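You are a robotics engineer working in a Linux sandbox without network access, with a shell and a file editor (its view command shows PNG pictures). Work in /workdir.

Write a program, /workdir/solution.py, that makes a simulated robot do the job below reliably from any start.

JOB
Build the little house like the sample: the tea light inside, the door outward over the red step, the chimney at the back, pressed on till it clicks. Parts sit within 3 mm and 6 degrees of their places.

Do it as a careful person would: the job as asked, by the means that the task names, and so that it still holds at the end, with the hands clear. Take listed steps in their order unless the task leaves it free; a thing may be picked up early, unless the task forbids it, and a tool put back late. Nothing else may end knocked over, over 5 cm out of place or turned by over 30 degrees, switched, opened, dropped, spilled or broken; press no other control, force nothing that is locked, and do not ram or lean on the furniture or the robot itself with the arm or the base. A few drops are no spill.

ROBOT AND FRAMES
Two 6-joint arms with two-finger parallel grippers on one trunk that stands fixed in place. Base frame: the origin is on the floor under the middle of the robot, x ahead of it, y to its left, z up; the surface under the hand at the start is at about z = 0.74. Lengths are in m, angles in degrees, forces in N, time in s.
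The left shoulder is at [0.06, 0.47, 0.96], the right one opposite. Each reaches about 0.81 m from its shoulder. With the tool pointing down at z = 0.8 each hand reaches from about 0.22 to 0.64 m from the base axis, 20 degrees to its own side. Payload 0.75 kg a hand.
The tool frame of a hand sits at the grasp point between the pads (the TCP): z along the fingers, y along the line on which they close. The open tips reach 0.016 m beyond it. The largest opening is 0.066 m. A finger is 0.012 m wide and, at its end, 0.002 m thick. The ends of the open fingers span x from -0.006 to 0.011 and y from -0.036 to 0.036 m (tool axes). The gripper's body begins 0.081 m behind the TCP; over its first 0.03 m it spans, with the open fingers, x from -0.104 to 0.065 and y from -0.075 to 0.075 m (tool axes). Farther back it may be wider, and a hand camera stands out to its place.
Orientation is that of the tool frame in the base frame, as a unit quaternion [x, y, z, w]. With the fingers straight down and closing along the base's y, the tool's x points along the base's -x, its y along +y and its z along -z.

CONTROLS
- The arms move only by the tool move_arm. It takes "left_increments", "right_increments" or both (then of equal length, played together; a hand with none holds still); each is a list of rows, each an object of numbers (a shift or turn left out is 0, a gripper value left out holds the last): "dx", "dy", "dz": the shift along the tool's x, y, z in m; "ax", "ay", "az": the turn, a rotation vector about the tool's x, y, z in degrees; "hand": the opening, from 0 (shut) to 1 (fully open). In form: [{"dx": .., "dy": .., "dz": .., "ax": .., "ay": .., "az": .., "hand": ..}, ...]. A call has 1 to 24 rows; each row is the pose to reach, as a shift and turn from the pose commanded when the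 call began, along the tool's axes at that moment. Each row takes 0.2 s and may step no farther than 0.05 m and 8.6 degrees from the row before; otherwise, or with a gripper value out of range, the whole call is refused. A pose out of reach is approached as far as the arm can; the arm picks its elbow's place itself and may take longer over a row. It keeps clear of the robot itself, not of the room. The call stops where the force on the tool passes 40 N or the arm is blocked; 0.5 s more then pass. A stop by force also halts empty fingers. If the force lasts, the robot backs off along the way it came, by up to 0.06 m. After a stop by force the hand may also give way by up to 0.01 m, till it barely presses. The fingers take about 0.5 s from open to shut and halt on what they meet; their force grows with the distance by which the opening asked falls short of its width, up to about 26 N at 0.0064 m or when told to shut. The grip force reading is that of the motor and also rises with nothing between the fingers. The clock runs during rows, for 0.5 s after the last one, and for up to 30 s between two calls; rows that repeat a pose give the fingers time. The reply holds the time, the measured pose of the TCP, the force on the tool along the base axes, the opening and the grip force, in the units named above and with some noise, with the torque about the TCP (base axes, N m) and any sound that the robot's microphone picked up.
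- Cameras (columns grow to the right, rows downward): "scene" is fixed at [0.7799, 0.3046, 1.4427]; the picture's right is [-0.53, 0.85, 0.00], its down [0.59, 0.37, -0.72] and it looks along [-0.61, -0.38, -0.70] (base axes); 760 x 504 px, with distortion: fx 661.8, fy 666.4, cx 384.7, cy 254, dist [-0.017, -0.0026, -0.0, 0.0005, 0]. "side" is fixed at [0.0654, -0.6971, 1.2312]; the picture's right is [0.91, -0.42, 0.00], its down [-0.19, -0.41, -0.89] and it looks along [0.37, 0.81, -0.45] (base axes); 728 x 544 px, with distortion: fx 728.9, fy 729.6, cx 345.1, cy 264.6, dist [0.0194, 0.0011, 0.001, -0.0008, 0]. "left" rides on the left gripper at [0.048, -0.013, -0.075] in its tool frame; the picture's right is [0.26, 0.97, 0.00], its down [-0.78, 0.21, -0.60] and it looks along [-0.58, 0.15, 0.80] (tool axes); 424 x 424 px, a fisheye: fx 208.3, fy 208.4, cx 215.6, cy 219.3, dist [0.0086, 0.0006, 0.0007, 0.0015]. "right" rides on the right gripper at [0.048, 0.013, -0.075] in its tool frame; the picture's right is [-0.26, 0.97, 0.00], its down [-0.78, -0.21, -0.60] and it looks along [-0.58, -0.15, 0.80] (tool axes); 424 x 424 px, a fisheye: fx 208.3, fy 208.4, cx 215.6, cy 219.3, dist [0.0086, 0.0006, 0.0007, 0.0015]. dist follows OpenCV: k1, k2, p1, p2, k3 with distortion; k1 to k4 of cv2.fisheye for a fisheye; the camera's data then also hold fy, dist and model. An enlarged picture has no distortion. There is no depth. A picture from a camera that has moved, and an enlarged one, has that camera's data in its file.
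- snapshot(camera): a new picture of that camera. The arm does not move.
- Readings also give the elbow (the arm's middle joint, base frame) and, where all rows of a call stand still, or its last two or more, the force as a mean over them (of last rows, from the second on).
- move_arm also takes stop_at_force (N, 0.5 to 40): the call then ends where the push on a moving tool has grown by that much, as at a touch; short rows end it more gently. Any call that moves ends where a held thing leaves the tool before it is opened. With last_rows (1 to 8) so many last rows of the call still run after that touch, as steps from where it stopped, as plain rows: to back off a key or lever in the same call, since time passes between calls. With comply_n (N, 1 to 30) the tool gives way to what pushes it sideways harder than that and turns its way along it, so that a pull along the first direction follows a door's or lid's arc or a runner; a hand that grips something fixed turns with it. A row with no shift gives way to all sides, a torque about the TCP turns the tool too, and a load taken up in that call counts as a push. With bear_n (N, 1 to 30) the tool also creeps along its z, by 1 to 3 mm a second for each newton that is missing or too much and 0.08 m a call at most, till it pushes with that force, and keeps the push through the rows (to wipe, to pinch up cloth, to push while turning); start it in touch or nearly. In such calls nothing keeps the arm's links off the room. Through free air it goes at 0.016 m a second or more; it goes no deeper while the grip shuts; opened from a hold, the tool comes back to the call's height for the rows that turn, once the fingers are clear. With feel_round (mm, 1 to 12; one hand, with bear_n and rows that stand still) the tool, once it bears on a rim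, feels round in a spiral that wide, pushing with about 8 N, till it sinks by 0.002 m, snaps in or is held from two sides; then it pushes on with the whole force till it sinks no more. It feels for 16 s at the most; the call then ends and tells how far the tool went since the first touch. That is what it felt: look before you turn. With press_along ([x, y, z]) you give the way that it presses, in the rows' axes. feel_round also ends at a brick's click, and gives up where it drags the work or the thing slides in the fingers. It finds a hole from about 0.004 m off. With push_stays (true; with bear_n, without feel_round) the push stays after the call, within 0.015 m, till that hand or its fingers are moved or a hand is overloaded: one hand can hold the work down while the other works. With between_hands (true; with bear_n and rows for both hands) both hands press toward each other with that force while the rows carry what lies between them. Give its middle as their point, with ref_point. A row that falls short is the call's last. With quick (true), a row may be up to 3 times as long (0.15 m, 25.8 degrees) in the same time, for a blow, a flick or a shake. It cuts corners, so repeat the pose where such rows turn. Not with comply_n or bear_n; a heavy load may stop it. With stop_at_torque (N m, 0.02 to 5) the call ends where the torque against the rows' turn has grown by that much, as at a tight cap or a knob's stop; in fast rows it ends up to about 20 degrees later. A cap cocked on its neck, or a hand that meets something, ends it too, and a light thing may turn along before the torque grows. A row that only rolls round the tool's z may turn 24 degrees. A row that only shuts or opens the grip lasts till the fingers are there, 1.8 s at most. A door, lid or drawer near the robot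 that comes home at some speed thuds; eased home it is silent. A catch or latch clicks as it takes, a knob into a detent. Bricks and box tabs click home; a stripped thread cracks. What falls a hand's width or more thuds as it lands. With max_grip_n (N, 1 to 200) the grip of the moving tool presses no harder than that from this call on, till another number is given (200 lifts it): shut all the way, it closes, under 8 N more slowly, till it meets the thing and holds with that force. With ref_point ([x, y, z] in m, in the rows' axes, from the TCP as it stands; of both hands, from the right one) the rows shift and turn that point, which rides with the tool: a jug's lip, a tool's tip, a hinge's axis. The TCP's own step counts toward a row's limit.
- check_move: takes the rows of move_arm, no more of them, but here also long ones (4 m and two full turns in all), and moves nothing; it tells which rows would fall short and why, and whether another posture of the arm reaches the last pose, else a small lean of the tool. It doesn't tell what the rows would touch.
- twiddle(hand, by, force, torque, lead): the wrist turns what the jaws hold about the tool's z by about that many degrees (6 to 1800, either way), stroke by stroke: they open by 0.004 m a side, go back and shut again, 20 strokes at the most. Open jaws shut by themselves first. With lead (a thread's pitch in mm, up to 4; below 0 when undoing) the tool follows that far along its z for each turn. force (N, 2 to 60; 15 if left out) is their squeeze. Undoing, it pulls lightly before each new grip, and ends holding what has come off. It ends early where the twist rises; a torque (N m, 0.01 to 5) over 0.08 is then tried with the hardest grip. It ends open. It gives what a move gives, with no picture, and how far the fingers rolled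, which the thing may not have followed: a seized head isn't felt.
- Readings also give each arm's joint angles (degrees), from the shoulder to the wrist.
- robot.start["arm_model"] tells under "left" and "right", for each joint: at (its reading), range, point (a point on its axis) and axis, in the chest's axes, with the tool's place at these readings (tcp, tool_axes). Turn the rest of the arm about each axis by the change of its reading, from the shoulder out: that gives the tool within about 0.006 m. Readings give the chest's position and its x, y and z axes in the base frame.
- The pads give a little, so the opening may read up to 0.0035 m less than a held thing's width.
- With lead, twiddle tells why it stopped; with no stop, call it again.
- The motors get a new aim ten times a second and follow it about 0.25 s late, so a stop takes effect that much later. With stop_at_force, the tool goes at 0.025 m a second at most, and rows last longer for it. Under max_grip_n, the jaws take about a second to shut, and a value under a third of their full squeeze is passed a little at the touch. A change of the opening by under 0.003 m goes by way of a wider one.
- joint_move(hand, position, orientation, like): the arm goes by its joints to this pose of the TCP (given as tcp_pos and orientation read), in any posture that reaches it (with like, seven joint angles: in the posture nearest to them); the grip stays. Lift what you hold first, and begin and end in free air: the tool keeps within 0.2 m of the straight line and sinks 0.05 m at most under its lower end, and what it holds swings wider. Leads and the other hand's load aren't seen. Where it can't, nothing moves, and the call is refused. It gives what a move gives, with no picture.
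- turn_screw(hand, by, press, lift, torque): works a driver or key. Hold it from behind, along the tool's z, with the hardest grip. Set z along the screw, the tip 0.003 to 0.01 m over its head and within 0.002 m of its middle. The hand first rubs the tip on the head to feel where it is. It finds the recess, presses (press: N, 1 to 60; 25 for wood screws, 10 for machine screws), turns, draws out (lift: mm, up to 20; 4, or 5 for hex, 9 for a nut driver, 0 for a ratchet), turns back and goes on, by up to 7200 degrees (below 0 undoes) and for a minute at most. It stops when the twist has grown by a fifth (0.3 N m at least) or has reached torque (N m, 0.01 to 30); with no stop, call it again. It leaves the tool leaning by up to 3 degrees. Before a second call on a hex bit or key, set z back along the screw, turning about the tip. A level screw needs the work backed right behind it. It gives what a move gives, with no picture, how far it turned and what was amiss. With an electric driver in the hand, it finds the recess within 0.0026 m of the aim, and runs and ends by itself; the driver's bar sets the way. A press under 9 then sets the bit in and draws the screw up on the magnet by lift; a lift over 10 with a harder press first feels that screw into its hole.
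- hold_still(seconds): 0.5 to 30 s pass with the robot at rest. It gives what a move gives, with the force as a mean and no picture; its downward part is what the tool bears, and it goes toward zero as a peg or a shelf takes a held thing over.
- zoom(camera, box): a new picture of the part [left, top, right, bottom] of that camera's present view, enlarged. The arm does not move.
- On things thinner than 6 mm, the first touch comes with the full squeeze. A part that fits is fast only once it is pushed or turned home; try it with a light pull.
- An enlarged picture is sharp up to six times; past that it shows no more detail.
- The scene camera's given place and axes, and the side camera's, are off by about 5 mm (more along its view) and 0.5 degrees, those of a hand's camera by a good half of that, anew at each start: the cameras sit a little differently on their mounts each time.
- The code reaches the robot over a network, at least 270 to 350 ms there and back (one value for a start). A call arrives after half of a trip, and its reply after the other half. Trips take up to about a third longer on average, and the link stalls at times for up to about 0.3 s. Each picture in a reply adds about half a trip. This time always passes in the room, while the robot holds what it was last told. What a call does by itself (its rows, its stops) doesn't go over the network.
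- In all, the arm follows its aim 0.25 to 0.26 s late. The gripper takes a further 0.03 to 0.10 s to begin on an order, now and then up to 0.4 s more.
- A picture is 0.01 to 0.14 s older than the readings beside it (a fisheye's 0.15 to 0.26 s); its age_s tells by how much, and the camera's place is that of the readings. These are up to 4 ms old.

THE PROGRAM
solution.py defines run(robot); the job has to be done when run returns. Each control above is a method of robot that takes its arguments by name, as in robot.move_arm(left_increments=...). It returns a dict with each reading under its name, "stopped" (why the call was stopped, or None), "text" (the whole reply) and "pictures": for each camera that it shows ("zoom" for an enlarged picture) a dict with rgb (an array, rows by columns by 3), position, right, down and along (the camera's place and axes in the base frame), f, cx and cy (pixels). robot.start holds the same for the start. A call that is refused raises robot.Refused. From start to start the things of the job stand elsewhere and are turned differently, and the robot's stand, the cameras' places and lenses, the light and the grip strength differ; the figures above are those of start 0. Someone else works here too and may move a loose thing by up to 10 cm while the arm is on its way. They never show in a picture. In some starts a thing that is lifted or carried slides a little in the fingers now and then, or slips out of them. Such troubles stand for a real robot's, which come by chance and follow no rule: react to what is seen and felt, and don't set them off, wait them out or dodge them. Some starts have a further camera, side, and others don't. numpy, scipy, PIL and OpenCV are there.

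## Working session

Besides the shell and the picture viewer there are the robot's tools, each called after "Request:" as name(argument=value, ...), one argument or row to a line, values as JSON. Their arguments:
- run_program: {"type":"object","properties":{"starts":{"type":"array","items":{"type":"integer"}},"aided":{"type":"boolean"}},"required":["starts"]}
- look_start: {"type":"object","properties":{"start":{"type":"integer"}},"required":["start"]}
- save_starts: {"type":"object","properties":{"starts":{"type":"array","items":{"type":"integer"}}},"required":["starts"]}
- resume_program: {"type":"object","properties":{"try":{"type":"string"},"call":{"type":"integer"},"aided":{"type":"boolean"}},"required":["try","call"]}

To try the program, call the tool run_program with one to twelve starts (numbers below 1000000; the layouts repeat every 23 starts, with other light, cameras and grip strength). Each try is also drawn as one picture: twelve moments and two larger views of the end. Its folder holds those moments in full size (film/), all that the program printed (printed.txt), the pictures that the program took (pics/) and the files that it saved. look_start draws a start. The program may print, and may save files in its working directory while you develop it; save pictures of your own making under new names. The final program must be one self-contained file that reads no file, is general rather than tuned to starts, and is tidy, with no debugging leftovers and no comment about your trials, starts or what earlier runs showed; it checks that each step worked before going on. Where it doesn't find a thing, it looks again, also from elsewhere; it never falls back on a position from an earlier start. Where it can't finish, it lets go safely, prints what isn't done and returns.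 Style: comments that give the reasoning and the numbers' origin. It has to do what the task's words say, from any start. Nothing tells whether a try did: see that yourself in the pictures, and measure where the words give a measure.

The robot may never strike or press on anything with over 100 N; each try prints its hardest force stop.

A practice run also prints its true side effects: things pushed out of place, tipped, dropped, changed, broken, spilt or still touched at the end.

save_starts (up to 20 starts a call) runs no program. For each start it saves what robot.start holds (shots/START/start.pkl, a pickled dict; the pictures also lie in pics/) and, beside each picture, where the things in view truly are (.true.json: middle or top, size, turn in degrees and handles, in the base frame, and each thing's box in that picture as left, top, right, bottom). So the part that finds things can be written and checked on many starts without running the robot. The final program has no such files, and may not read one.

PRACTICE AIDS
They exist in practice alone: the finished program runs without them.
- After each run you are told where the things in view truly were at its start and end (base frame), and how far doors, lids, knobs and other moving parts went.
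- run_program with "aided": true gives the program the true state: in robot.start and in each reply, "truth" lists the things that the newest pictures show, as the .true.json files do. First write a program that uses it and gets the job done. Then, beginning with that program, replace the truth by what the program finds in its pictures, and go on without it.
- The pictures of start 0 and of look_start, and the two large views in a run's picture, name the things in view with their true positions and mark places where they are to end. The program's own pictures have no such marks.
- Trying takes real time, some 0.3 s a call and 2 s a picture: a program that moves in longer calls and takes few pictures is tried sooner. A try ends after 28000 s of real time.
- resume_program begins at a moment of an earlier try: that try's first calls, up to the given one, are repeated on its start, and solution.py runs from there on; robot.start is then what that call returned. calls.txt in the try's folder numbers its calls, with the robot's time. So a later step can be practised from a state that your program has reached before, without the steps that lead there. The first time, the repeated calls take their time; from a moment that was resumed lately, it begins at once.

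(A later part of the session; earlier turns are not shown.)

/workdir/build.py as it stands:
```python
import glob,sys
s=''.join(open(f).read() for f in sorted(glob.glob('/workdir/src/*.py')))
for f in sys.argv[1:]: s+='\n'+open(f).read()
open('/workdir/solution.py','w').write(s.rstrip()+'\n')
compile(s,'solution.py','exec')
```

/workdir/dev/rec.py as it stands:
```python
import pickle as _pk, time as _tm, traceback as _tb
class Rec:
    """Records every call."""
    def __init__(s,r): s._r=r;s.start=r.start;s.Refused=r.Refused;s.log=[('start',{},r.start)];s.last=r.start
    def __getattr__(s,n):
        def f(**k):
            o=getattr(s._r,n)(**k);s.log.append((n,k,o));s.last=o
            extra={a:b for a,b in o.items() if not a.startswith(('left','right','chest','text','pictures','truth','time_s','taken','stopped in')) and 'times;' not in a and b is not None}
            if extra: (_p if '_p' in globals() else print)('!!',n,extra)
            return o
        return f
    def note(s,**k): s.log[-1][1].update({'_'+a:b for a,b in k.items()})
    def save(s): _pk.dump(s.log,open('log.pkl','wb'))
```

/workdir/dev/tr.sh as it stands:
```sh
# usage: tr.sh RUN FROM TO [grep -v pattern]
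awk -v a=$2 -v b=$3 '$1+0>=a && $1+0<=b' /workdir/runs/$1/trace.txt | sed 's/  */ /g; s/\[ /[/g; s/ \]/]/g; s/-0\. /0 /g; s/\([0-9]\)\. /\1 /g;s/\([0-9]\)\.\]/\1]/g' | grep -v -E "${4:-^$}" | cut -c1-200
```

Request:
run_program(
  starts=[14,3,8,9,12,5,7,13],
  aided=true,
)

```text
start 14: the program ran to its end; ended at 180 s after 91 calls; force stops 0; side effects: th light is still touched; picture: runs/021_start14/film.png
truly, at the start (base frame, m): house base middle [0.455, 0.017, 0.754], turned 156.0 degrees; battery tea light middle [0.273, 0.04, 0.758], turned 54.0 degrees; door gable middle [0.366, 0.176, 0.801], turned 21.0 degrees; window gable middle [0.34, 0.247, 0.801], turned 21.0 degrees; side wall middle [0.353, 0.212, 0.782], turned 21.0 degrees; side wall middle [0.38, 0.141, 0.782], turned 21.0 degrees; house roof middle [0.295, -0.112, 0.777], turned 102.0 degrees; chimney middle [0.407, -0.1, 0.752], turned -13.0 degrees; finished house middle [0.468, -0.261, 0.823], turned -55.0 degrees; parts holder middle [0.36, 0.194, 0.748], turned -69.0 degrees; sample card middle [0.299, -0.265, 0.752], turned -90.0 degrees; blue rag middle [0.589, 0.266, 0.743], its own corners [[0.507, 0.336, 0.743], [0.519, 0.189, 0.743], [0.665, 0.197, 0.746], [0.654, 0.344, 0.743]], 100% lying open
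truly, at the end (base frame, m): house base middle [0.454, 0.018, 0.754], turned 156.0 degrees; battery tea light middle [0.454, 0.019, 0.782], turned 179.0 degrees; door gable middle [0.366, 0.176, 0.801], turned 21.0 degrees; window gable middle [0.34, 0.247, 0.801], turned 21.0 degrees; side wall middle [0.353, 0.212, 0.782], turned 21.0 degrees; side wall middle [0.38, 0.141, 0.782], turned 21.0 degrees; house roof middle [0.295, -0.112, 0.777], turned 102.0 degrees; chimney middle [0.407, -0.1, 0.752], turned -13.0 degrees; parts holder middle [0.36, 0.194, 0.748], turned -69.0 degrees; staff middle [0.425, -0.487, 0.817], turned -90.0 degrees; finished house middle [0.468, -0.261, 0.823], turned -55.0 degrees; blue rag middle [0.589, 0.266, 0.743], its own corners [[0.507, 0.336, 0.743], [0.519, 0.189, 0.743], [0.665, 0.197, 0.746], [0.654, 0.344, 0.743]], 100% lying open; toy drum middle [0.34, -0.5, 0.752], turned -90.0 degrees; hat bobble middle [0.28, -0.5, 0.749], turned -90.0 degrees; sample card middle [0.299, -0.265, 0.752], turned -90.0 degrees; nutcracker arm middle [0.425, -0.535, 0.78], turned -90.0 degrees
inject roof window gable door gable
@91 Trouble: the left arm does not reach there.
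@91 Trouble: the left arm does not reach there.
@91 Trouble: the left arm does not reach there.
@91 Trouble: the left arm does not reach there.
@91 Trouble: the left arm does not reach there.
@91 Trouble: the left arm does not reach there.
@91 Trouble: the left arm does not reach there.
@91 Trouble: the left arm does not reach there.
Not done; not in place: tea light, side wall, side wall, door gable, window gable, roof, chimney.

start 3: the program ran to its end; ended at 2168 s after 892 calls; force stops 0; side effects: none; picture: runs/021_start3/film.png
truly, at the start (base frame, m): house base middle [0.471, -0.022, 0.754], turned 30.0 degrees; battery tea light middle [0.297, 0.159, 0.758], turned -121.0 degrees; door gable middle [0.416, 0.165, 0.801], turned 10.0 degrees; window gable middle [0.403, 0.24, 0.801], turned 10.0 degrees; side wall middle [0.41, 0.202, 0.782], turned 10.0 degrees; side wall middle [0.423, 0.128, 0.782], turned 10.0 degrees; house roof middle [0.308, -0.085, 0.777], turned -86.0 degrees; chimney middle [0.329, 0.09, 0.752], turned -14.0 degrees; parts holder middle [0.413, 0.184, 0.748], turned -80.0 degrees; blue rag middle [0.589, 0.266, 0.743], its own corners [[0.507, 0.336, 0.743], [0.519, 0.189, 0.743], [0.665, 0.197, 0.746], [0.654, 0.344, 0.743]], 100% lying open; sample card middle [0.299, -0.265, 0.752], turned -90.0 degrees; finished house middle [0.429, -0.276, 0.823], turned -99.0 degrees
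truly, at the end (base frame, m): house base middle [0.434, 0.007, 0.754], turned 9.0 degrees; door gable middle [0.44, -0.03, 0.811], turned 9.0 degrees; window gable middle [0.429, 0.038, 0.811], turned 9.0 degrees; side wall middle [0.399, 0.001, 0.792], turned -81.0 degrees; side wall middle [0.468, 0.012, 0.792], turned -81.0 degrees; house roof middle [0.435, -0.004, 0.856], turned 9.0 degrees; chimney middle [0.326, 0.093, 0.752], turned -13.0 degrees; staff middle [0.425, -0.487, 0.817], turned -90.0 degrees; hat bobble middle [0.28, -0.5, 0.749], turned -90.0 degrees; toy drum middle [0.34, -0.5, 0.752], turned -90.0 degrees; nutcracker arm middle [0.425, -0.535, 0.78], turned -90.0 degrees; nutcracker body middle [0.315, -0.6, 0.778], turned -100.0 degrees; finished house middle [0.429, -0.276, 0.823], turned -99.0 degrees; nutcracker arm middle [0.425, -0.583, 0.78], turned -90.0 degrees; sample card middle [0.299, -0.265, 0.752], turned -90.0 degrees; parts holder middle [0.425, -0.535, 0.754], turned -90.0 degrees
inject window gable roof tea light
@61 Trouble: the tea light was dropped.
@280 Trouble: the window gable was dropped.
@410 Trouble: the roof was dropped.
@678 Trouble: the door gable is not to be found.
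@818 Trouble: the door gable is not to be found.
@873 Trouble: no arm can bring the side wall to its place.
@879 Trouble: no arm can bring the side wall to its place.
@885 Trouble: no arm can bring the side wall to its place.
@891 Trouble: no arm can bring the side wall to its place.
Not done; not in place: side wall, side wall, door gable, window gable, roof, chimney.

start 8: the program ran to its end; ended at 1303 s after 533 calls; force stops 0; side effects: th front on the floor; picture: runs/021_start8/film.png
truly, at the start (base frame, m): house base middle [0.453, -0.005, 0.754], turned -175.0 degrees; battery tea light middle [0.285, -0.006, 0.758], turned -63.0 degrees; door gable middle [0.365, 0.167, 0.801], turned -17.0 degrees; window gable middle [0.386, 0.24, 0.801], turned -17.0 degrees; side wall middle [0.376, 0.204, 0.782], turned -17.0 degrees; side wall middle [0.354, 0.131, 0.782], turned -17.0 degrees; house roof middle [0.327, -0.132, 0.777], turned -90.0 degrees; chimney middle [0.344, 0.029, 0.752], turned 91.0 degrees; parts holder middle [0.37, 0.185, 0.748], turned -107.0 degrees; sample card middle [0.299, -0.265, 0.752], turned -90.0 degrees; finished house middle [0.415, -0.294, 0.823], turned -76.0 degrees; blue rag middle [0.589, 0.266, 0.743], its own corners [[0.507, 0.336, 0.743], [0.519, 0.189, 0.743], [0.665, 0.197, 0.746], [0.654, 0.344, 0.743]], 100% lying open
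truly, at the end (base frame, m): house base middle [0.442, -0.005, 0.754], turned 174.0 degrees; battery tea light middle [0.443, -0.005, 0.776], turned 132.0 degrees; door gable middle [0.115, 0.231, 0.037], turned -170.0 degrees; window gable middle [0.385, 0.243, 0.801], turned -16.0 degrees; side wall middle [0.477, -0.009, 0.792], turned -96.0 degrees; side wall middle [0.408, -0.002, 0.792], turned -96.0 degrees; house roof middle [0.327, -0.132, 0.777], turned -90.0 degrees; chimney middle [0.344, 0.029, 0.752], turned 91.0 degrees; staff middle [0.425, -0.487, 0.817], turned -90.0 degrees; hat bobble middle [0.28, -0.5, 0.749], turned -90.0 degrees; toy drum middle [0.34, -0.5, 0.752], turned -90.0 degrees; nutcracker arm middle [0.425, -0.535, 0.78], turned -90.0 degrees; finished house middle [0.415, -0.294, 0.823], turned -76.0 degrees; nutcracker body middle [0.315, -0.6, 0.778], turned -100.0 degrees; nutcracker arm middle [0.425, -0.583, 0.78], turned -90.0 degrees; parts holder middle [0.425, -0.535, 0.754], turned -90.0 degrees
inject door gable side wall tea light
@61 Trouble: the tea light was dropped.
@172 Trouble: the side wall was dropped.
@298 Trouble: the door gable was dropped.
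@439 Trouble: the door gable is not to be found.
@479 Trouble: no arm can bring the door gable to its place.
@526 Trouble: no arm can bring the door gable to its place.
@529 Trouble: no arm can bring the door gable to its place.
@532 Trouble: no arm can bring the door gable to its place.
Not done; not in place: door gable, window gable, roof, chimney.

start 9: the program ran to its end; ended at 2164 s after 853 calls; force stops 0; side effects: th roof on the floor; picture: runs/021_start9/film.png
truly, at the start (base frame, m): house base middle [0.56, -0.076, 0.754], turned -179.0 degrees; battery tea light middle [0.414, -0.071, 0.758], turned -100.0 degrees; door gable middle [0.528, 0.122, 0.801], turned -15.0 degrees; window gable middle [0.548, 0.196, 0.801], turned -15.0 degrees; side wall middle [0.538, 0.159, 0.782], turned -15.0 degrees; side wall middle [0.518, 0.085, 0.782], turned -15.0 degrees; house roof middle [0.38, -0.179, 0.777], turned 11.0 degrees; chimney middle [0.512, -0.214, 0.752], turned -169.0 degrees; sample card middle [0.399, -0.315, 0.752], turned -90.0 degrees; parts holder middle [0.533, 0.141, 0.748], turned -105.0 degrees; finished house middle [0.574, -0.326, 0.823], turned -75.0 degrees
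truly, at the end (base frame, m): house base middle [0.401, -0.005, 0.754], turned 179.0 degrees; battery tea light middle [0.402, -0.006, 0.776], turned -34.0 degrees; door gable middle [0.402, 0.032, 0.811], turned 179.0 degrees; window gable middle [0.401, -0.037, 0.811], turned 0.0 degrees; side wall middle [0.436, -0.005, 0.792], turned -91.0 degrees; side wall middle [0.366, -0.005, 0.792], turned -90.0 degrees; chimney middle [0.512, -0.214, 0.752], turned -169.0 degrees; staff middle [0.525, -0.537, 0.817], turned -90.0 degrees; hat bobble middle [0.38, -0.55, 0.749], turned -90.0 degrees; sample card middle [0.399, -0.315, 0.752], turned -90.0 degrees; toy drum middle [0.44, -0.55, 0.752], turned -90.0 degrees; nutcracker body middle [0.415, -0.65, 0.778], turned -100.0 degrees; nutcracker arm middle [0.525, -0.585, 0.78], turned -90.0 degrees; finished house middle [0.574, -0.326, 0.823], turned -75.0 degrees; parts holder middle [0.525, -0.585, 0.754], turned -90.0 degrees; nutcracker arm middle [0.525, -0.633, 0.78], turned -90.0 degrees
inject side wall roof chimney
@94 Trouble: the fingers missed the base.
@141 Trouble: the side wall was dropped.
@390 Trouble: the roof was dropped.
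@510 Trouble: the roof is not to be found.
@624 Trouble: the roof is not to be found.
@738 Trouble: the roof is not to be found.
@852 Trouble: the roof is not to be found.
Not done; not in place: roof, chimney.

start 12: the program ran to its end; ended at 2194 s after 927 calls; force stops 0; side effects: th chimney on the floor; picture: runs/021_start12/film.png
truly, at the start (base frame, m): house base middle [0.425, -0.023, 0.754], turned -33.0 degrees; battery tea light middle [0.306, -0.056, 0.758], turned -178.0 degrees; door gable middle [0.465, 0.143, 0.801], turned 13.0 degrees; window gable middle [0.449, 0.217, 0.801], turned 13.0 degrees; side wall middle [0.457, 0.18, 0.782], turned 13.0 degrees; side wall middle [0.473, 0.106, 0.782], turned 13.0 degrees; house roof middle [0.385, -0.172, 0.777], turned -85.0 degrees; chimney middle [0.298, -0.147, 0.752], turned -42.0 degrees; parts holder middle [0.461, 0.162, 0.748], turned -77.0 degrees; sample card middle [0.349, -0.315, 0.752], turned -90.0 degrees; finished house middle [0.464, -0.329, 0.823], turned -116.0 degrees; blue rag middle [0.639, 0.216, 0.743], its own corners [[0.557, 0.286, 0.743], [0.569, 0.139, 0.743], [0.715, 0.147, 0.746], [0.704, 0.294, 0.743]], 100% lying open
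truly, at the end (base frame, m): house base middle [0.373, -0.031, 0.754], turned -25.0 degrees; battery tea light middle [0.374, -0.031, 0.776], turned 152.0 degrees; door gable middle [0.36, -0.06, 0.811], turned -26.0 degrees; window gable middle [0.387, -0.002, 0.811], turned -25.0 degrees; side wall middle [0.342, -0.016, 0.792], turned -115.0 degrees; side wall middle [0.405, -0.046, 0.792], turned -115.0 degrees; house roof middle [0.373, -0.031, 0.856], turned -25.0 degrees; staff middle [0.475, -0.537, 0.817], turned -90.0 degrees; sample card middle [0.349, -0.315, 0.752], turned -90.0 degrees; hat bobble middle [0.33, -0.55, 0.749], turned -90.0 degrees; finished house middle [0.464, -0.329, 0.823], turned -116.0 degrees; toy drum middle [0.39, -0.55, 0.752], turned -90.0 degrees; nutcracker arm middle [0.475, -0.585, 0.78], turned -90.0 degrees; nutcracker body middle [0.365, -0.65, 0.778], turned -100.0 degrees; parts holder middle [0.475, -0.585, 0.754], turned -90.0 degrees; decoupage glue lid middle [0.633, -0.552, 0.832], turned -110.0 degrees
inject chimney tea light side wall
@62 Trouble: the tea light was dropped.
@164 Trouble: the side wall was dropped.
@440 Trouble: the chimney was dropped.
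@561 Trouble: the chimney is not to be found.
@675 Trouble: the chimney is not to be found.
@815 Trouble: the chimney is not to be found.
@926 Trouble: the chimney is not to be found.
Not done; not in place: chimney.

start 5: the program ran to its end; ended at 1628 s after 727 calls; force stops 0; side effects: none; picture: runs/021_start5/film.png
truly, at the start (base frame, m): house base middle [0.471, -0.036, 0.754], turned 15.0 degrees; battery tea light middle [0.326, -0.063, 0.758], turned 139.0 degrees; door gable middle [0.371, 0.138, 0.801], turned -7.0 degrees; window gable middle [0.38, 0.214, 0.801], turned -7.0 degrees; side wall middle [0.376, 0.176, 0.782], turned -7.0 degrees; side wall middle [0.366, 0.101, 0.782], turned -7.0 degrees; house roof middle [0.441, -0.176, 0.777], turned -83.0 degrees; chimney middle [0.231, 0.012, 0.752], turned 12.0 degrees; parts holder middle [0.373, 0.157, 0.748], turned -97.0 degrees; sample card middle [0.299, -0.315, 0.752], turned -90.0 degrees; finished house middle [0.449, -0.341, 0.823], turned -85.0 degrees
truly, at the end (base frame, m): house base middle [0.404, -0.006, 0.754], turned 3.0 degrees; battery tea light middle [0.404, -0.006, 0.776], turned 104.0 degrees; door gable middle [0.406, -0.038, 0.811], turned 3.0 degrees; window gable middle [0.402, 0.026, 0.811], turned 3.0 degrees; side wall middle [0.369, -0.008, 0.792], turned -87.0 degrees; side wall middle [0.439, -0.004, 0.792], turned -87.0 degrees; house roof middle [0.404, -0.006, 0.855], turned 3.0 degrees; chimney middle [0.403, 0.022, 0.894], turned 142.0 degrees; staff middle [0.425, -0.537, 0.817], turned -90.0 degrees; finished house middle [0.449, -0.341, 0.823], turned -85.0 degrees; sample card middle [0.299, -0.315, 0.752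], turned -90.0 degrees; hat bobble middle [0.28, -0.55, 0.749], turned -90.0 degrees; toy drum middle [0.34, -0.55, 0.752], turned -90.0 degrees; nutcracker arm middle [0.425, -0.585, 0.78], turned -90.0 degrees; nutcracker body middle [0.315, -0.65, 0.778], turned -100.0 degrees; parts holder middle [0.425, -0.585, 0.754], turned -90.0 degrees
inject roof chimney tea light
@79 Trouble: the tea light was dropped.
@373 Trouble: the roof slipped out of the fingers.
@468 Trouble: the chimney was dropped.
The house is built.

start 7: the program ran to its end; ended at 3333 s after 1290 calls; force stops 0; side effects: th side2 on the floor; picture: runs/021_start7/film.png
truly, at the start (base frame, m): house base middle [0.487, -0.021, 0.754], turned -86.0 degrees; battery tea light middle [0.355, 0.001, 0.758], turned -109.0 degrees; door gable middle [0.363, 0.142, 0.801], turned -7.0 degrees; window gable middle [0.373, 0.218, 0.801], turned -7.0 degrees; side wall middle [0.368, 0.18, 0.782], turned -7.0 degrees; side wall middle [0.358, 0.105, 0.782], turned -7.0 degrees; house roof middle [0.417, -0.164, 0.777], turned -176.0 degrees; chimney middle [0.306, -0.035, 0.752], turned -2.0 degrees; parts holder middle [0.366, 0.161, 0.748], turned -97.0 degrees; sample card middle [0.349, -0.315, 0.752], turned -90.0 degrees; finished house middle [0.52, -0.331, 0.823], turned -69.0 degrees; blue rag middle [0.639, 0.216, 0.743], its own corners [[0.557, 0.286, 0.743], [0.569, 0.139, 0.743], [0.715, 0.147, 0.746], [0.704, 0.294, 0.743]], 100% lying open
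truly, at the end (base frame, m): house base middle [0.426, -0.029, 0.754], turned -97.0 degrees; battery tea light middle [0.426, -0.029, 0.776], turned -150.0 degrees; door gable middle [0.378, 0.109, 0.759], turned 68.0 degrees; window gable middle [0.378, 0.185, 0.801], turned -12.0 degrees; side wall middle [0.374, 0.164, 0.782], turned -12.0 degrees; side wall middle [0.271, 0.119, 0.003], turned -91.0 degrees; house roof middle [0.417, -0.164, 0.777], turned -176.0 degrees; chimney middle [0.306, -0.035, 0.752], turned -2.0 degrees; staff middle [0.475, -0.537, 0.817], turned -90.0 degrees; sample card middle [0.349, -0.315, 0.752], turned -90.0 degrees; hat bobble middle [0.33, -0.55, 0.749], turned -90.0 degrees; toy drum middle [0.39, -0.55, 0.752], turned -90.0 degrees; finished house middle [0.52, -0.331, 0.823], turned -69.0 degrees; nutcracker arm middle [0.475, -0.585, 0.78], turned -90.0 degrees; nutcracker body middle [0.365, -0.65, 0.778], turned -100.0 degrees; parts holder middle [0.475, -0.585, 0.754], turned -90.0 degrees
inject tea light side wall window gable
@62 Trouble: the tea light was dropped.
@162 Trouble: the side wall was dropped.
@247 Trouble: no arm can bring the side wall to its place.
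@263 Trouble: the fingers missed the side wall.
@426 Trouble: the side wall is not to be found.
@571 Trouble: the side wall is not to be found.
@713 Trouble: the side wall slipped out of the fingers.
@866 Trouble: the holder is not to be found.
@1007 Trouble: the holder is not to be found.
@1148 Trouble: the holder is not to be found.
@1289 Trouble: the holder is not to be found.
Not done; not in place: side wall, side wall, door gable, window gable, roof, chimney.

start 13: the program ran to its end; ended at 437 s after 284 calls; force stops 0; side effects: none; picture: runs/021_start13/film.png
truly, at the start (base frame, m): house base middle [0.513, -0.042, 0.754], turned -63.0 degrees; battery tea light middle [0.368, -0.09, 0.758], turned -60.0 degrees; door gable middle [0.417, 0.126, 0.801], turned -27.0 degrees; window gable middle [0.451, 0.194, 0.801], turned -27.0 degrees; side wall middle [0.434, 0.16, 0.782], turned -27.0 degrees; side wall middle [0.4, 0.092, 0.782], turned -27.0 degrees; house roof middle [0.374, -0.195, 0.777], turned 90.0 degrees; chimney middle [0.367, 0.004, 0.752], turned -101.0 degrees; parts holder middle [0.426, 0.143, 0.748], turned -117.0 degrees; sample card middle [0.349, -0.315, 0.752], turned -90.0 degrees; finished house middle [0.516, -0.255, 0.823], turned -114.0 degrees; blue rag middle [0.639, 0.216, 0.743], its own corners [[0.557, 0.286, 0.743], [0.569, 0.139, 0.743], [0.715, 0.147, 0.746], [0.704, 0.294, 0.743]], 100% lying open
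truly, at the end (base frame, m): house base middle [0.513, -0.042, 0.754], turned -63.0 degrees; battery tea light middle [0.368, -0.09, 0.758], turned -60.0 degrees; door gable middle [0.417, 0.126, 0.801], turned -27.0 degrees; window gable middle [0.451, 0.194, 0.801], turned -27.0 degrees; side wall middle [0.434, 0.16, 0.782], turned -27.0 degrees; side wall middle [0.4, 0.092, 0.782], turned -27.0 degrees; house roof middle [0.374, -0.195, 0.777], turned 90.0 degrees; chimney middle [0.367, 0.004, 0.752], turned -101.0 degrees; staff middle [0.475, -0.537, 0.817], turned -90.0 degrees; sample card middle [0.349, -0.315, 0.752], turned -90.0 degrees; hat bobble middle [0.33, -0.55, 0.749], turned -90.0 degrees; toy drum middle [0.39, -0.55, 0.752], turned -90.0 degrees; nutcracker arm middle [0.475, -0.585, 0.78], turned -90.0 degrees; nutcracker body middle [0.365, -0.65, 0.778], turned -100.0 degrees; finished house middle [0.516, -0.255, 0.823], turned -114.0 degrees; parts holder middle [0.475, -0.585, 0.754], turned -90.0 degrees
inject window gable roof tea light
@94 Trouble: no gable shows a door.
@157 Trouble: no gable shows a door.
@220 Trouble: no gable shows a door.
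@283 Trouble: no gable shows a door.
Not done; not in place: tea light, side wall, side wall, door gable, window gable, roof, chimney.
```

```bash
cd /workdir; sh dev/tr.sh 021_start14 48 92 'see (scene|side)' | head -42; R=runs/021_start13; sh dev/tr.sh 021_start13 40 58 'scene|side|\*'
```

```text
 53 86 see left* sample+ 0.88/322 [-2 -3.9 0.3 -0.3 0.3 -0.1] 
 54 86 see left tea light 0.87/166 [0.4 -0.1 3 0.4 0.3 0] 
 56 93 glide [1.5 -0.9 -1.3] push 0 w 52.0 z 28.7
 57 96 glide [0.4 -0.7 1.2] push 0 w 52.0 z 28.7
 58 96 see left tea light 0.84/151 [0.1 0.1 1.6 0 0 0.1] 
 59 100 glide [-0.5 0.4 -0.9] push 0 w 52.0 z 20.8
 60 106 glide [0.7 -0.4 -1.2] push 0 w 52.0 z 8.8
 61 109 glide [-0.1 0.3 -1.6] push 0 w 52.0 z 8.8
 63 116 glide [-1 0.3 -1] push 0 w 35.8 z 21.5
 64 116 see left tea light 0.59/195 [0.6 0.1 1.3 0.2 0.2 0.3] MISS tea light
 66 116 DELIVER left P(base [450 14 758])
 66 116 PUT left P(base [450 14 758])
 69 124 see left* sample+ 0.95/437 [5.8 -2.4 1.1 -0.5 0.2 0.7] 
 70 124 see left base 0.87/301 [-0.8 0.5 1.3 0 -0.1 -0] | tea light 0.68/190 [1.9 0.1 0.4 0.4 -1.8 -0] 
 74 132 glide [-0.9 0.7 -3.6] push 0 w 35.8 z 31.0
 75 136 glide [0 0.6 -1] push 0 w 35.8 z 31.0
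 76 136 see left base 0.90/284 [-0.1 0.2 -0.4 0 -0.1 0.1] | tea light 0.62/186 [-0.2 0 0.6 0.2 -0.5 0.1] MISS tea light
 79 143 glide [-0.5 0.2 -0.7] push 2 w 35.8 z 25.0
 80 148 glide [-1.1 0.1 -2.5] push 2 w 35.8 z 25.0
 82 154 glide [-0.5 0 2] push 2.5 w 35.8 z 18.0
 83 159 glide [-0.6 -0.1 1.8] push 4 w 35.8 z 18.0
 84 163 glide [-0.5 0.8 1.9] push 6 w 35.8 z 18.0
 86 168 glide [1.6 -1.4 4.7] push 0 w 35.8 z 31.0
 87 172 glide [0.1 -0.7 0.9] push 0 w 35.8 z 31.0
 88 172 see left base 0.92/244 [-0.1 0.2 -0.2 0 -0.1 0.1] | tea light 0.64/186 [0.3 0.1 0.3 -0.1 -0.9 0] MISS tea light
 91 180 glide [-0.9 1.1 -0.2] push 2 w 35.8 z 25.0
 91 180 TROUBLE the left arm does not reach there
 91 180 RECOVER
 91 180 TROUBLE the left arm does not reach there
 91 180 RECOVER
 91 180 TROUBLE the left arm does not reach there
 91 180 RECOVER
 91 180 TROUBLE the left arm does not reach there
 91 180 LEAVE
 91 180 RECOVER
 91 180 TROUBLE the left arm does not reach there
 91 180 RECOVER
 91 180 TROUBLE the left arm does not reach there
 91 180 RECOVER
 91 180 TROUBLE the left arm does not reach there
 91 180 RECOVER
 91 180 TROUBLE the left arm does not reach there
 45 59 see left finger+ 0.74/94 [4 0.4 -3.1 -0.1 0 0.2] 
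 47 61 see left finger+ 0.93/90 [0.3 -0.1 -0.5 0 0 0] 
 49 61 see left holder+ 0.49/469 [0.3 -0.3 0.8 0.3 -0.2 0.3] MISS door gable,window gable
 54 74 see right finger+ 1.00/95 [0.4 -2.2 2.4 0.1 0 -0] 
 56 76 see right finger+ 0.97/88 [0.2 0 -0.3 0 0 -0] 
 58 76 see right base 0.99/680 [-0.6 0 1.7 0.1 0.3 -0] 
 58 76 FIND_DOOR
```

```bash
cd /workdir; ls; wc -l src/*; cat mk.sh; cat dev/ed.py; cat dev/cfg.py; ls runs 2>/dev/null | tail -5
```

```text
build.py
dev
mk.sh
old
pics
runs
shots
solution.py
src
start0
   100 src/10_geometry.py
   170 src/20_shapes.py
   107 src/25_world.py
   323 src/30_vision.py
   120 src/35_fallen.py
   251 src/40_arm.py
   164 src/45_sight.py
    79 src/48_grasps.py
   458 src/50_plan.py
   230 src/55_scout.py
   332 src/60_job.py
  2334 total
cd /workdir && python3 build.py dev/draw.py dev/rec.py dev/trace.py "$@"
import os;os.chdir('/workdir')
def sub(f,a,b,n=1):
    import glob;f=f if '/' in f else glob.glob(f'src/{f}*')[0]
    s=open(f).read();assert s.count(a)>=1,(f,a);open(f,'w').write(s.replace(a,b) if n==0 else s.replace(a,b,n))
def cut(f,a,b,new):
    import glob;f=f if '/' in f else glob.glob(f'src/{f}*')[0]
    s=open(f).read();i=s.index(a);j=s.index(b,i+1) if b else len(s);open(f,'w').write(s[:i]+new+s[j:])
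SALT=2;NDROP=3;DROPS=['tea light','side wall','door gable','window gable','roof','chimney']
021_start3
021_start5
021_start7
021_start8
021_start9
```

```bash
cd /workdir; cat src/10_geometry* src/20_shapes* src/25_world*
```

```text
import copy
from collections import namedtuple
from functools import cached_property, lru_cache, partial, reduce
from itertools import islice

import cv2
import numpy as np
from scipy.ndimage import binary_dilation, distance_transform_edt
from scipy.spatial import ConvexHull
from scipy.spatial.transform import Rotation

# ----------------------------------------------------------------------------------------------
# Geometry. Lengths are in mm and angles in degrees; a pose is a 4 x 4 matrix.
# ----------------------------------------------------------------------------------------------

TABLE_Z = 740.0
UP = np.array([0.0, 0.0, 1.0])
inv, norm = np.linalg.inv, np.linalg.norm


def shift(x=0.0, y=0.0, z=0.0):
    pose = np.eye(4)
    pose[:3, 3] = x, y, z
    return pose


def turn(axis, angle):
    i, j = {"x": (1, 2), "y": (2, 0), "z": (0, 1)}[axis]
    pose = np.eye(4)
    pose[i, i] = pose[j, j] = np.cos(np.radians(angle))
    pose[j, i] = np.sin(np.radians(angle))
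    pose[i, j] = -pose[j, i]
    return pose


def from_six(six):
    """The pose with this shift and rotation vector."""
    pose = shift(*six[:3])
    pose[:3, :3] = cv2.Rodrigues(np.radians(np.asarray(six[3:], float)))[0]
    return pose


def to_six(pose):
    return np.r_[pose[:3, 3], Rotation.from_matrix(pose[:3, :3]).as_rotvec(degrees=True)]


def carry(pose):
    """The matrix that rewrites a small motion in this pose's frame for the outer frame."""
    matrix = np.zeros((6, 6))
    matrix[:3, :3] = matrix[3:, 3:] = pose[:3, :3]
    x, y, z = np.radians(pose[:3, 3])
    matrix[:3, 3:] = np.array([[0, -z, y], [z, 0, -x], [-y, x, 0]]) @ pose[:3, :3]
    return matrix


def apply(pose, points):
    return np.asarray(points, float) @ pose[:3, :3].T + pose[:3, 3]


def unit(vectors):
    return vectors / np.maximum(norm(vectors, axis=-1, keepdims=True), 1e-12)


def wrap(angle):
    return (angle + 180.0) % 360.0 - 180.0


def bearing(vector):
    return np.degrees(np.arctan2(vector[1], vector[0]))


def yaw_of(pose):
    return bearing(pose[:, 0])


def tilt_of(pose):
    return np.degrees(np.arccos(np.clip(pose[2, 2], -1, 1)))


def on_table(x, y, yaw=0.0):
    """A pose on the table, or an array of them."""
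    x, y, angle = np.broadcast_arrays(x, y, np.radians(yaw))
    pose = np.tile(shift(z=TABLE_Z), (*x.shape, 1, 1))
    pose[..., 0, 0] = pose[..., 1, 1] = np.cos(angle)
    pose[..., 1, 0], pose[..., 0, 1], pose[..., 0, 3], pose[..., 1, 3] = np.sin(angle), -np.sin(angle), x, y
    return pose


def stages(start, end, step, angle):
    """Poses along the straight way to `end`, at most `step` mm and `angle` degrees apart."""
    six = to_six(inv(start) @ end)
    count = int(max(norm(six[:3]) / step, norm(six[3:]) / angle)) + 1
    return [start @ from_six(six * (i + 1) / count) for i in range(count)]


def grid(*ranges):
    """All combinations of the values in these ranges, one a row."""
    return np.stack(np.meshgrid(*ranges, indexing="ij"), -1).reshape(-1, len(ranges)).astype(float)


# ----------------------------------------------------------------------------------------------
# Shapes of the things, as convex solids with a material on each face. The sizes were measured in
# enlarged pictures. Every part of the house has its front towards its own -y.
# ----------------------------------------------------------------------------------------------

TABLE, WHITE, DARK, RED, WOOD, BURNT, AMBER, HOLE, UNKNOWN = range(9)


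class Solid:
    """The convex hull of some corners. Faces square to `cap_axis` may have another material."""

    def __init__(self, corners, material, cap_axis=None, cap_material=None):
        self.corners = np.asarray(corners, float)
        hull = ConvexHull(self.corners)
        _, first, face = np.unique(hull.equations.round(4) + 0.0, axis=0, return_index=True,
                                   return_inverse=True)
        self.planes, self.triangles, self.faces = hull.equations[first], hull.simplices, face.ravel()
        self.materials = np.full(len(first), material)
        if cap_axis is not None:
            self.materials[np.abs(self.planes[:, cap_axis]) > 0.999] = cap_material
        pairs = np.array([(i, j) for i, others in enumerate(hull.neighbors) for j in others
                          if i < j and face[i] != face[j]])
        self.edges = [self.corners[np.intersect1d(*hull.simplices[pair])] for pair in pairs]
        self.edge_faces = self.faces[pairs]
        self.centre = self.corners.mean(0)
        self.radius = norm(self.corners - self.centre, axis=1).max()

    def moved(self, pose):
        solid = copy.copy(self)
        solid.corners, solid.edges = apply(pose, self.corners), apply(pose, self.edges)
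        solid.centre, solid.planes = apply(pose, self.centre), self.planes @ inv(pose)
        return solid


def prism(outline, axis, low, high, material, cap_material=None):
    corners = [np.insert(np.asarray(p, float), axis, h) for p in outline for h in (low, high)]
    return Solid(corners, material, None if cap_material is None else axis, cap_material)


def oblong(a, b, width, height):
    return [(a + i * width / 2, b + j * height / 2) for i in (-1, 1) for j in (-1, 1)]


def circle(a, b, radius, sides=24):
    angles = np.arange(sides) * 2 * np.pi / sides
    return [(a + radius * np.cos(t), b + radius * np.sin(t)) for t in angles]


def lathe(profile, material, y=0.0, sides=24):
    """A round solid about an upright axis, from (height, radius) pairs."""
    return Solid([(*p, z) for z, r in profile for p in circle(0, y, r, sides)], material)


class Shape:
    """A rigid thing, with points along all its edges. `mark` is a material that it is told by."""

    def __init__(self, solids, spacing=2.0, mark=None):
        self.solids, self.mark = solids, mark
        self.corners = np.vstack([s.corners for s in solids])
        self.middle = (self.corners.min(0) + self.corners.max(0)) / 2
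        self.radius = norm(self.corners - self.middle, axis=1).max()
        marks = []
        for solid in solids:
            for (a, b), faces in zip(solid.edges, solid.edge_faces):
                count = max(1, int(norm(b - a) / spacing))
                normals = solid.planes[faces, :3] * (solid.materials[faces, None] < UNKNOWN)
                marks += [(a + (b - a) * (i + 0.5) / count, unit(b - a), normals) for i in range(count)]
        self.points, self.tangents, self.normals = map(np.array, zip(*marks))
        self.feelers = np.vstack([self.points[::3], self.corners[::len(self.corners) // 100 + 1]])

    def distances(self, points):
        """How far each point is from the shape at least; below zero inside it."""
        columns = np.ones((4, points.size // 3))
        columns[:3] = points.reshape(-1, 3).T
        return reduce(np.minimum, [(s.planes @ columns).max(0) for s in self.solids]).reshape(points.shape[:-1])

    def looks_the_same(self, pose):
        """Whether this motion leaves the shape about as it was."""
        centres = np.array([s.centre for s in self.solids])
        return norm(apply(pose, centres)[:, None] - centres, axis=-1).min(1).max() < self.radius / 12

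    def surface(self, count, random):
        """Points spread evenly over the outside: (points, normals, materials)."""
        corners = np.concatenate([s.corners[s.triangles] for s in self.solids])
        areas = norm(np.cross(corners[:, 1] - corners[:, 0], corners[:, 2] - corners[:, 0]), axis=1)
        chosen = random.choice(len(areas), 4 * count, p=areas / areas.sum())
        points = np.einsum("nk,nki->ni", random.dirichlet((1, 1, 1), len(chosen)), corners[chosen])
        normals = np.concatenate([s.planes[s.faces, :3] for s in self.solids])[chosen]
        materials = np.concatenate([s.materials[s.faces] for s in self.solids])[chosen]
        keep = np.flatnonzero((self.distances(points + 0.01 * normals) > 0) & (materials < UNKNOWN))[:count]
        return points[keep], normals[keep], materials[keep]

    def rims(self, count, random):
        """Points spread along the sharp outer edges: (points, tangents, the two faces' normals)."""
        a, b = self.normals.transpose(1, 0, 2)
        outer = np.minimum(*self.distances(self.points + [0.3 * a - 0.1 * b, 0.3 * b - 0.1 * a])) > 0.05
        keep = random.permutation(np.flatnonzero(outer & ((a * b).sum(1) < 0.5)))[:count]
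        return self.points[keep], self.tangents[keep], self.normals[keep]


def joined(*pieces, mark=None):
    """One shape from several (shape, pose) pairs."""
    return Shape([solid.moved(pose) for shape, pose in pieces for solid in shape.solids], 3.0, mark)


PLATE_TOP = 26.0    # top of the base's white plate over the table
TAB = 8.0           # depth of the tabs, the slots and the tea light's recess
HOLDER_TOP = 16.0
RIDGE_TOP = 64.0    # over the roof's eaves
PEG = 11.0          # the height of the chimney's peg


def wall_shape(outline, tab_width, windows, door=()):
    """Plywood, 6 mm thick, with pale faces and burnt edges. The origin is over the bevelled tab."""
    tab = [(*p, z) for z, bevel in ((0, 0), (1.2 - TAB, 0), (-TAB, 2))
           for p in oblong(0, 0, tab_width - bevel, 6 - bevel)]
    return Shape([prism(outline, 1, -3, 3, BURNT, WOOD), Solid(tab, WOOD), *door,
                  *[prism(window, 1, -3.02, 3.02, UNKNOWN) for window in windows]], mark=RED if door else None)


GABLE_OUTLINE = [(-38, 0), (38, 0), (38, 60), (0, 98), (-38, 60)]
SIDE_WALL = wall_shape(oblong(0, 29.5, 57, 59), 32, [oblong(x, 30.5, 17, 23) for x in (-13.5, 13.5)])
WINDOW_GABLE = wall_shape(GABLE_OUTLINE, 44, [circle(0, 70, 7, 8), oblong(0, 33, 22, 24)])
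DOOR_GABLE = wall_shape(GABLE_OUTLINE, 44, [circle(0, 70, 7, 8), oblong(-22, 36, 13, 20), oblong(22, 36, 13, 20)],
                        [prism(circle(0, 33, 11, 16) + [(-11, 1), (11, 1)], 1, -3.6, -2.9, RED)])
DOOR_POINTS = grid((-6, -2, 2, 6), [-3.6], range(8, 40, 4))
BASE = Shape([prism(oblong(0, 0, 129.6, 103.6), 2, 0.4, PLATE_TOP - TAB - 0.4, DARK),
              prism(oblong(0, 0, 122, 96), 2, PLATE_TOP - TAB, PLATE_TOP, WOOD, WHITE),
              prism(oblong(0, -43, 30, 8), 2, PLATE_TOP, PLATE_TOP + 3, RED),
              *[prism(cut, 2, PLATE_TOP, PLATE_TOP + 0.02, HOLE)
                for cut in (circle(0, 0, 19.2, 48), oblong(0, 32, 44.7, 6.6), oblong(0, -32, 44.7, 6.6),
                            oblong(35, 0, 6.6, 32.7), oblong(-35, 0, 6.6, 32.7))]], mark=RED)
HOLDER = Shape([prism(oblong(0, 0, 150, 90), 2, 0, HOLDER_TOP, WOOD),
                *[prism(oblong(x, 0, 6.6, width), 2, HOLDER_TOP, HOLDER_TOP + 0.02, HOLE)
                  for x, width in ((57, 32.7), (19, 44.7), (-19, 32.7), (-57, 44.7))]])
ROOF = Shape([*[prism([(0, 45.8), (0, 54.8), (s * 50, 4.6), (s * 45.8, 0)], 1, -45.7, 45.7, RED) for s in (-1, 1)],
              prism(oblong(0, RIDGE_TOP - 7.8, 13, 15.6), 1, -45.72, 45.72, WHITE),
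              lathe([(RIDGE_TOP, 2.9), (RIDGE_TOP + 9.3, 2.9), (RIDGE_TOP + 11.3, 1.7)], WOOD, 28, 16)], mark=WOOD)
CHIMNEY = Shape([lathe([(0, 8), (19, 8)], DARK), lathe([(19, 9.5), (24, 9.5)], DARK)], 1.0)
TEA_LIGHT = Shape([lathe([(0, 17.8), (2, 18.4), (16.2, 18.3)], WHITE, sides=48),
                   lathe([(16.2, 2.65), (22.6, 4.65), (30.3, 2.55), (35.7, 0.3)], AMBER, sides=16)], 1.0, AMBER)

# Where the parts stand in the holder, and where they belong: on the base, the chimney on the roof.
SIDE_SLOTS = [shift(x, 0, HOLDER_TOP) @ turn("z", 90) for x in (57, -19)]
GABLE_SLOTS = [shift(x, 0, HOLDER_TOP) @ turn("z", 90) for x in (19, -57)]
LIGHT_SEAT = shift(z=PLATE_TOP - TAB)
SIDE_SEATS = [shift(x, 0, PLATE_TOP) @ turn("z", 90) for x in (35, -35)]
DOOR_SEAT, WINDOW_SEAT = shift(0, -32, PLATE_TOP), shift(0, 32, PLATE_TOP)
ROOF_SEAT = shift(z=78)
CHIMNEY_SEAT = shift(0, 28, RIDGE_TOP)

HOUSE = joined((BASE, np.eye(4)), *[(SIDE_WALL, seat) for seat in SIDE_SEATS], (DOOR_GABLE, DOOR_SEAT),
               (WINDOW_GABLE, WINDOW_SEAT), (ROOF, ROOF_SEAT), (CHIMNEY, ROOF_SEAT @ CHIMNEY_SEAT), mark=WOOD)

# The robot's own parts, in the tool's frame. Only the fingers' ends are exact; the rest are
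# envelopes that hide things in pictures and must keep clear of them.
TIP = np.array([3.5, 0.0, 15.8])
FINGERS = [Shape([Solid([(x, s * y, TIP[2]) for x in (-1.4, 8.5) for y in (-0.1, 1.5)]
                        + [(x, s * y, TIP[2] - 50) for x in (-18.7, 18.8) for y in (4.5, 22.3)], DARK),
                  Solid([(x, s * y, TIP[2] - 48) for x in (-19, 20) for y in (4, 22.5)]
                        + [(x, s * y, TIP[2] - back) for x in (-26, 31) for y in (4.5, 27.5) for back in (60, 90)],
                        UNKNOWN)]) for s in (-1, 1)]
PALM = Shape([prism(oblong(0, 0, 44, 152), 2, -112, -70, UNKNOWN),      # the fingers' rail
              prism(oblong(45, 0, 42, 56), 2, -96, -62, UNKNOWN),       # the camera
              prism(oblong(-62, 0, 88, 50), 2, -150, -84, UNKNOWN),     # the mount on the other side
              prism(oblong(0, 0, 70, 70), 2, -235, -112, UNKNOWN)], 6.0)
LIMB = Shape([prism(oblong(0, 0, 60, 70), 2, -30, 330, UNKNOWN)], 20.0)
TRUNK = Shape([prism(oblong(-30, 0, 480, 1300), 2, 765, 833, UNKNOWN)], 20.0)     # in the room's frame


# ----------------------------------------------------------------------------------------------
# What is known about the room. Arms, cameras and things form a tree of poses, and one Kalman
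# filter holds the doubt about all of them. So a picture of the base also corrects the arm that
# took it, and a picture of the fingers corrects the camera's mount.
# ----------------------------------------------------------------------------------------------

EXACT = np.zeros(6)
Placed = namedtuple("Placed", "shape pose")     # a shape at a pose that is only thought of


class World:
    def __init__(self):
        self.nodes, self.doubt = [], np.zeros((0, 0))
        self.trunk = Body(self, "trunk", TRUNK, Node(self))

    def state(self):
        return [(node.parent, node.local) for node in self.nodes], self.doubt.copy()

    def restore(self, state):
        for node, link in zip(self.nodes, state[0]):
            node.parent, node.local = link
        self.doubt = state[1].copy()

    def bodies(self):
        return [node for node in self.nodes if isinstance(node, Body) and node.known]


class Node:
    """A pose relative to a parent (or the room). Its error is a small motion in its own frame."""

    def __init__(self, world, parent=None, local=np.eye(4), spread=EXACT):
        self.world, self.parent, self.local = world, parent, local
        self.block = slice(len(world.doubt), len(world.doubt) + 6)
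        world.nodes.append(self)
        world.doubt = np.pad(world.doubt, (0, 6))
        self.loosen(spread)

    @property
    def pose(self):
        return self.parent.pose @ self.local if self.parent else self.local

    def own_rates(self):
        return np.eye(6)

    def nudge(self, error):
        self.local = self.local @ from_six(error)

    def rates(self, frame):
        """How this node moves, in the given frame, with each of the world's errors."""
        rates = self.parent.rates(frame) if self.parent else np.zeros((6, len(self.world.doubt)))
        rates[:, self.block] = carry(inv(frame) @ self.pose) @ self.own_rates()
        return rates

    def loosen(self, spread, pivot=None, keep=1.0):
        """Adds doubt: shifts and turns in the pivot's frame. `keep` scales the doubt that was there."""
        root = np.diag(spread) if pivot is None else carry(inv(self.pose) @ pivot) * spread
        doubt = self.world.doubt
        doubt[self.block] *= keep
        doubt[:, self.block] *= keep
        doubt[self.block, self.block] += root @ root.T

    def put(self, pose, spread, parent=None, pivot=None):
        self.parent, self.local = parent, inv(parent.pose) @ pose if parent else pose
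        self.loosen(spread, pivot, keep=0.0)


class Body(Node):
    """A node with a shape. It counts in pictures and as an obstacle while its place is known."""

    def __init__(self, world, name, shape, parent=None):
        super().__init__(world, parent)
        self.name, self.shape, self.own_shape = name, shape, shape
        self.found = parent is not None
        self.upset = False      # it has fallen, and may lie in any position

    @property
    def known(self):
        return self.found and getattr(self.parent, "known", True)

    @property
    def middle(self):
        return apply(self.pose, self.shape.middle)

    @property
    def corners(self):
        return apply(self.pose, self.shape.corners)

    def stack(self):
        """The body with all that stands on it."""
        return [self] + [body for node in self.world.nodes if node.parent is self for body in node.stack()]

    def family(self):
        """The whole stack that the body belongs to."""
        return self.parent.family() if isinstance(self.parent, Body) else self.stack()

    def lose(self):
        """Until it is found again, the body and what stands on it are sought as one shape."""
        self.put(self.pose, EXACT)
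        self.found = False
        if self.stack()[1:]:
            pieces = [(body.own_shape, inv(self.pose) @ body.pose) for body in self.stack()]
            self.shape = joined(*pieces, mark=self.own_shape.mark or BURNT)

    def regain(self):
        self.found, self.shape = True, self.own_shape
```

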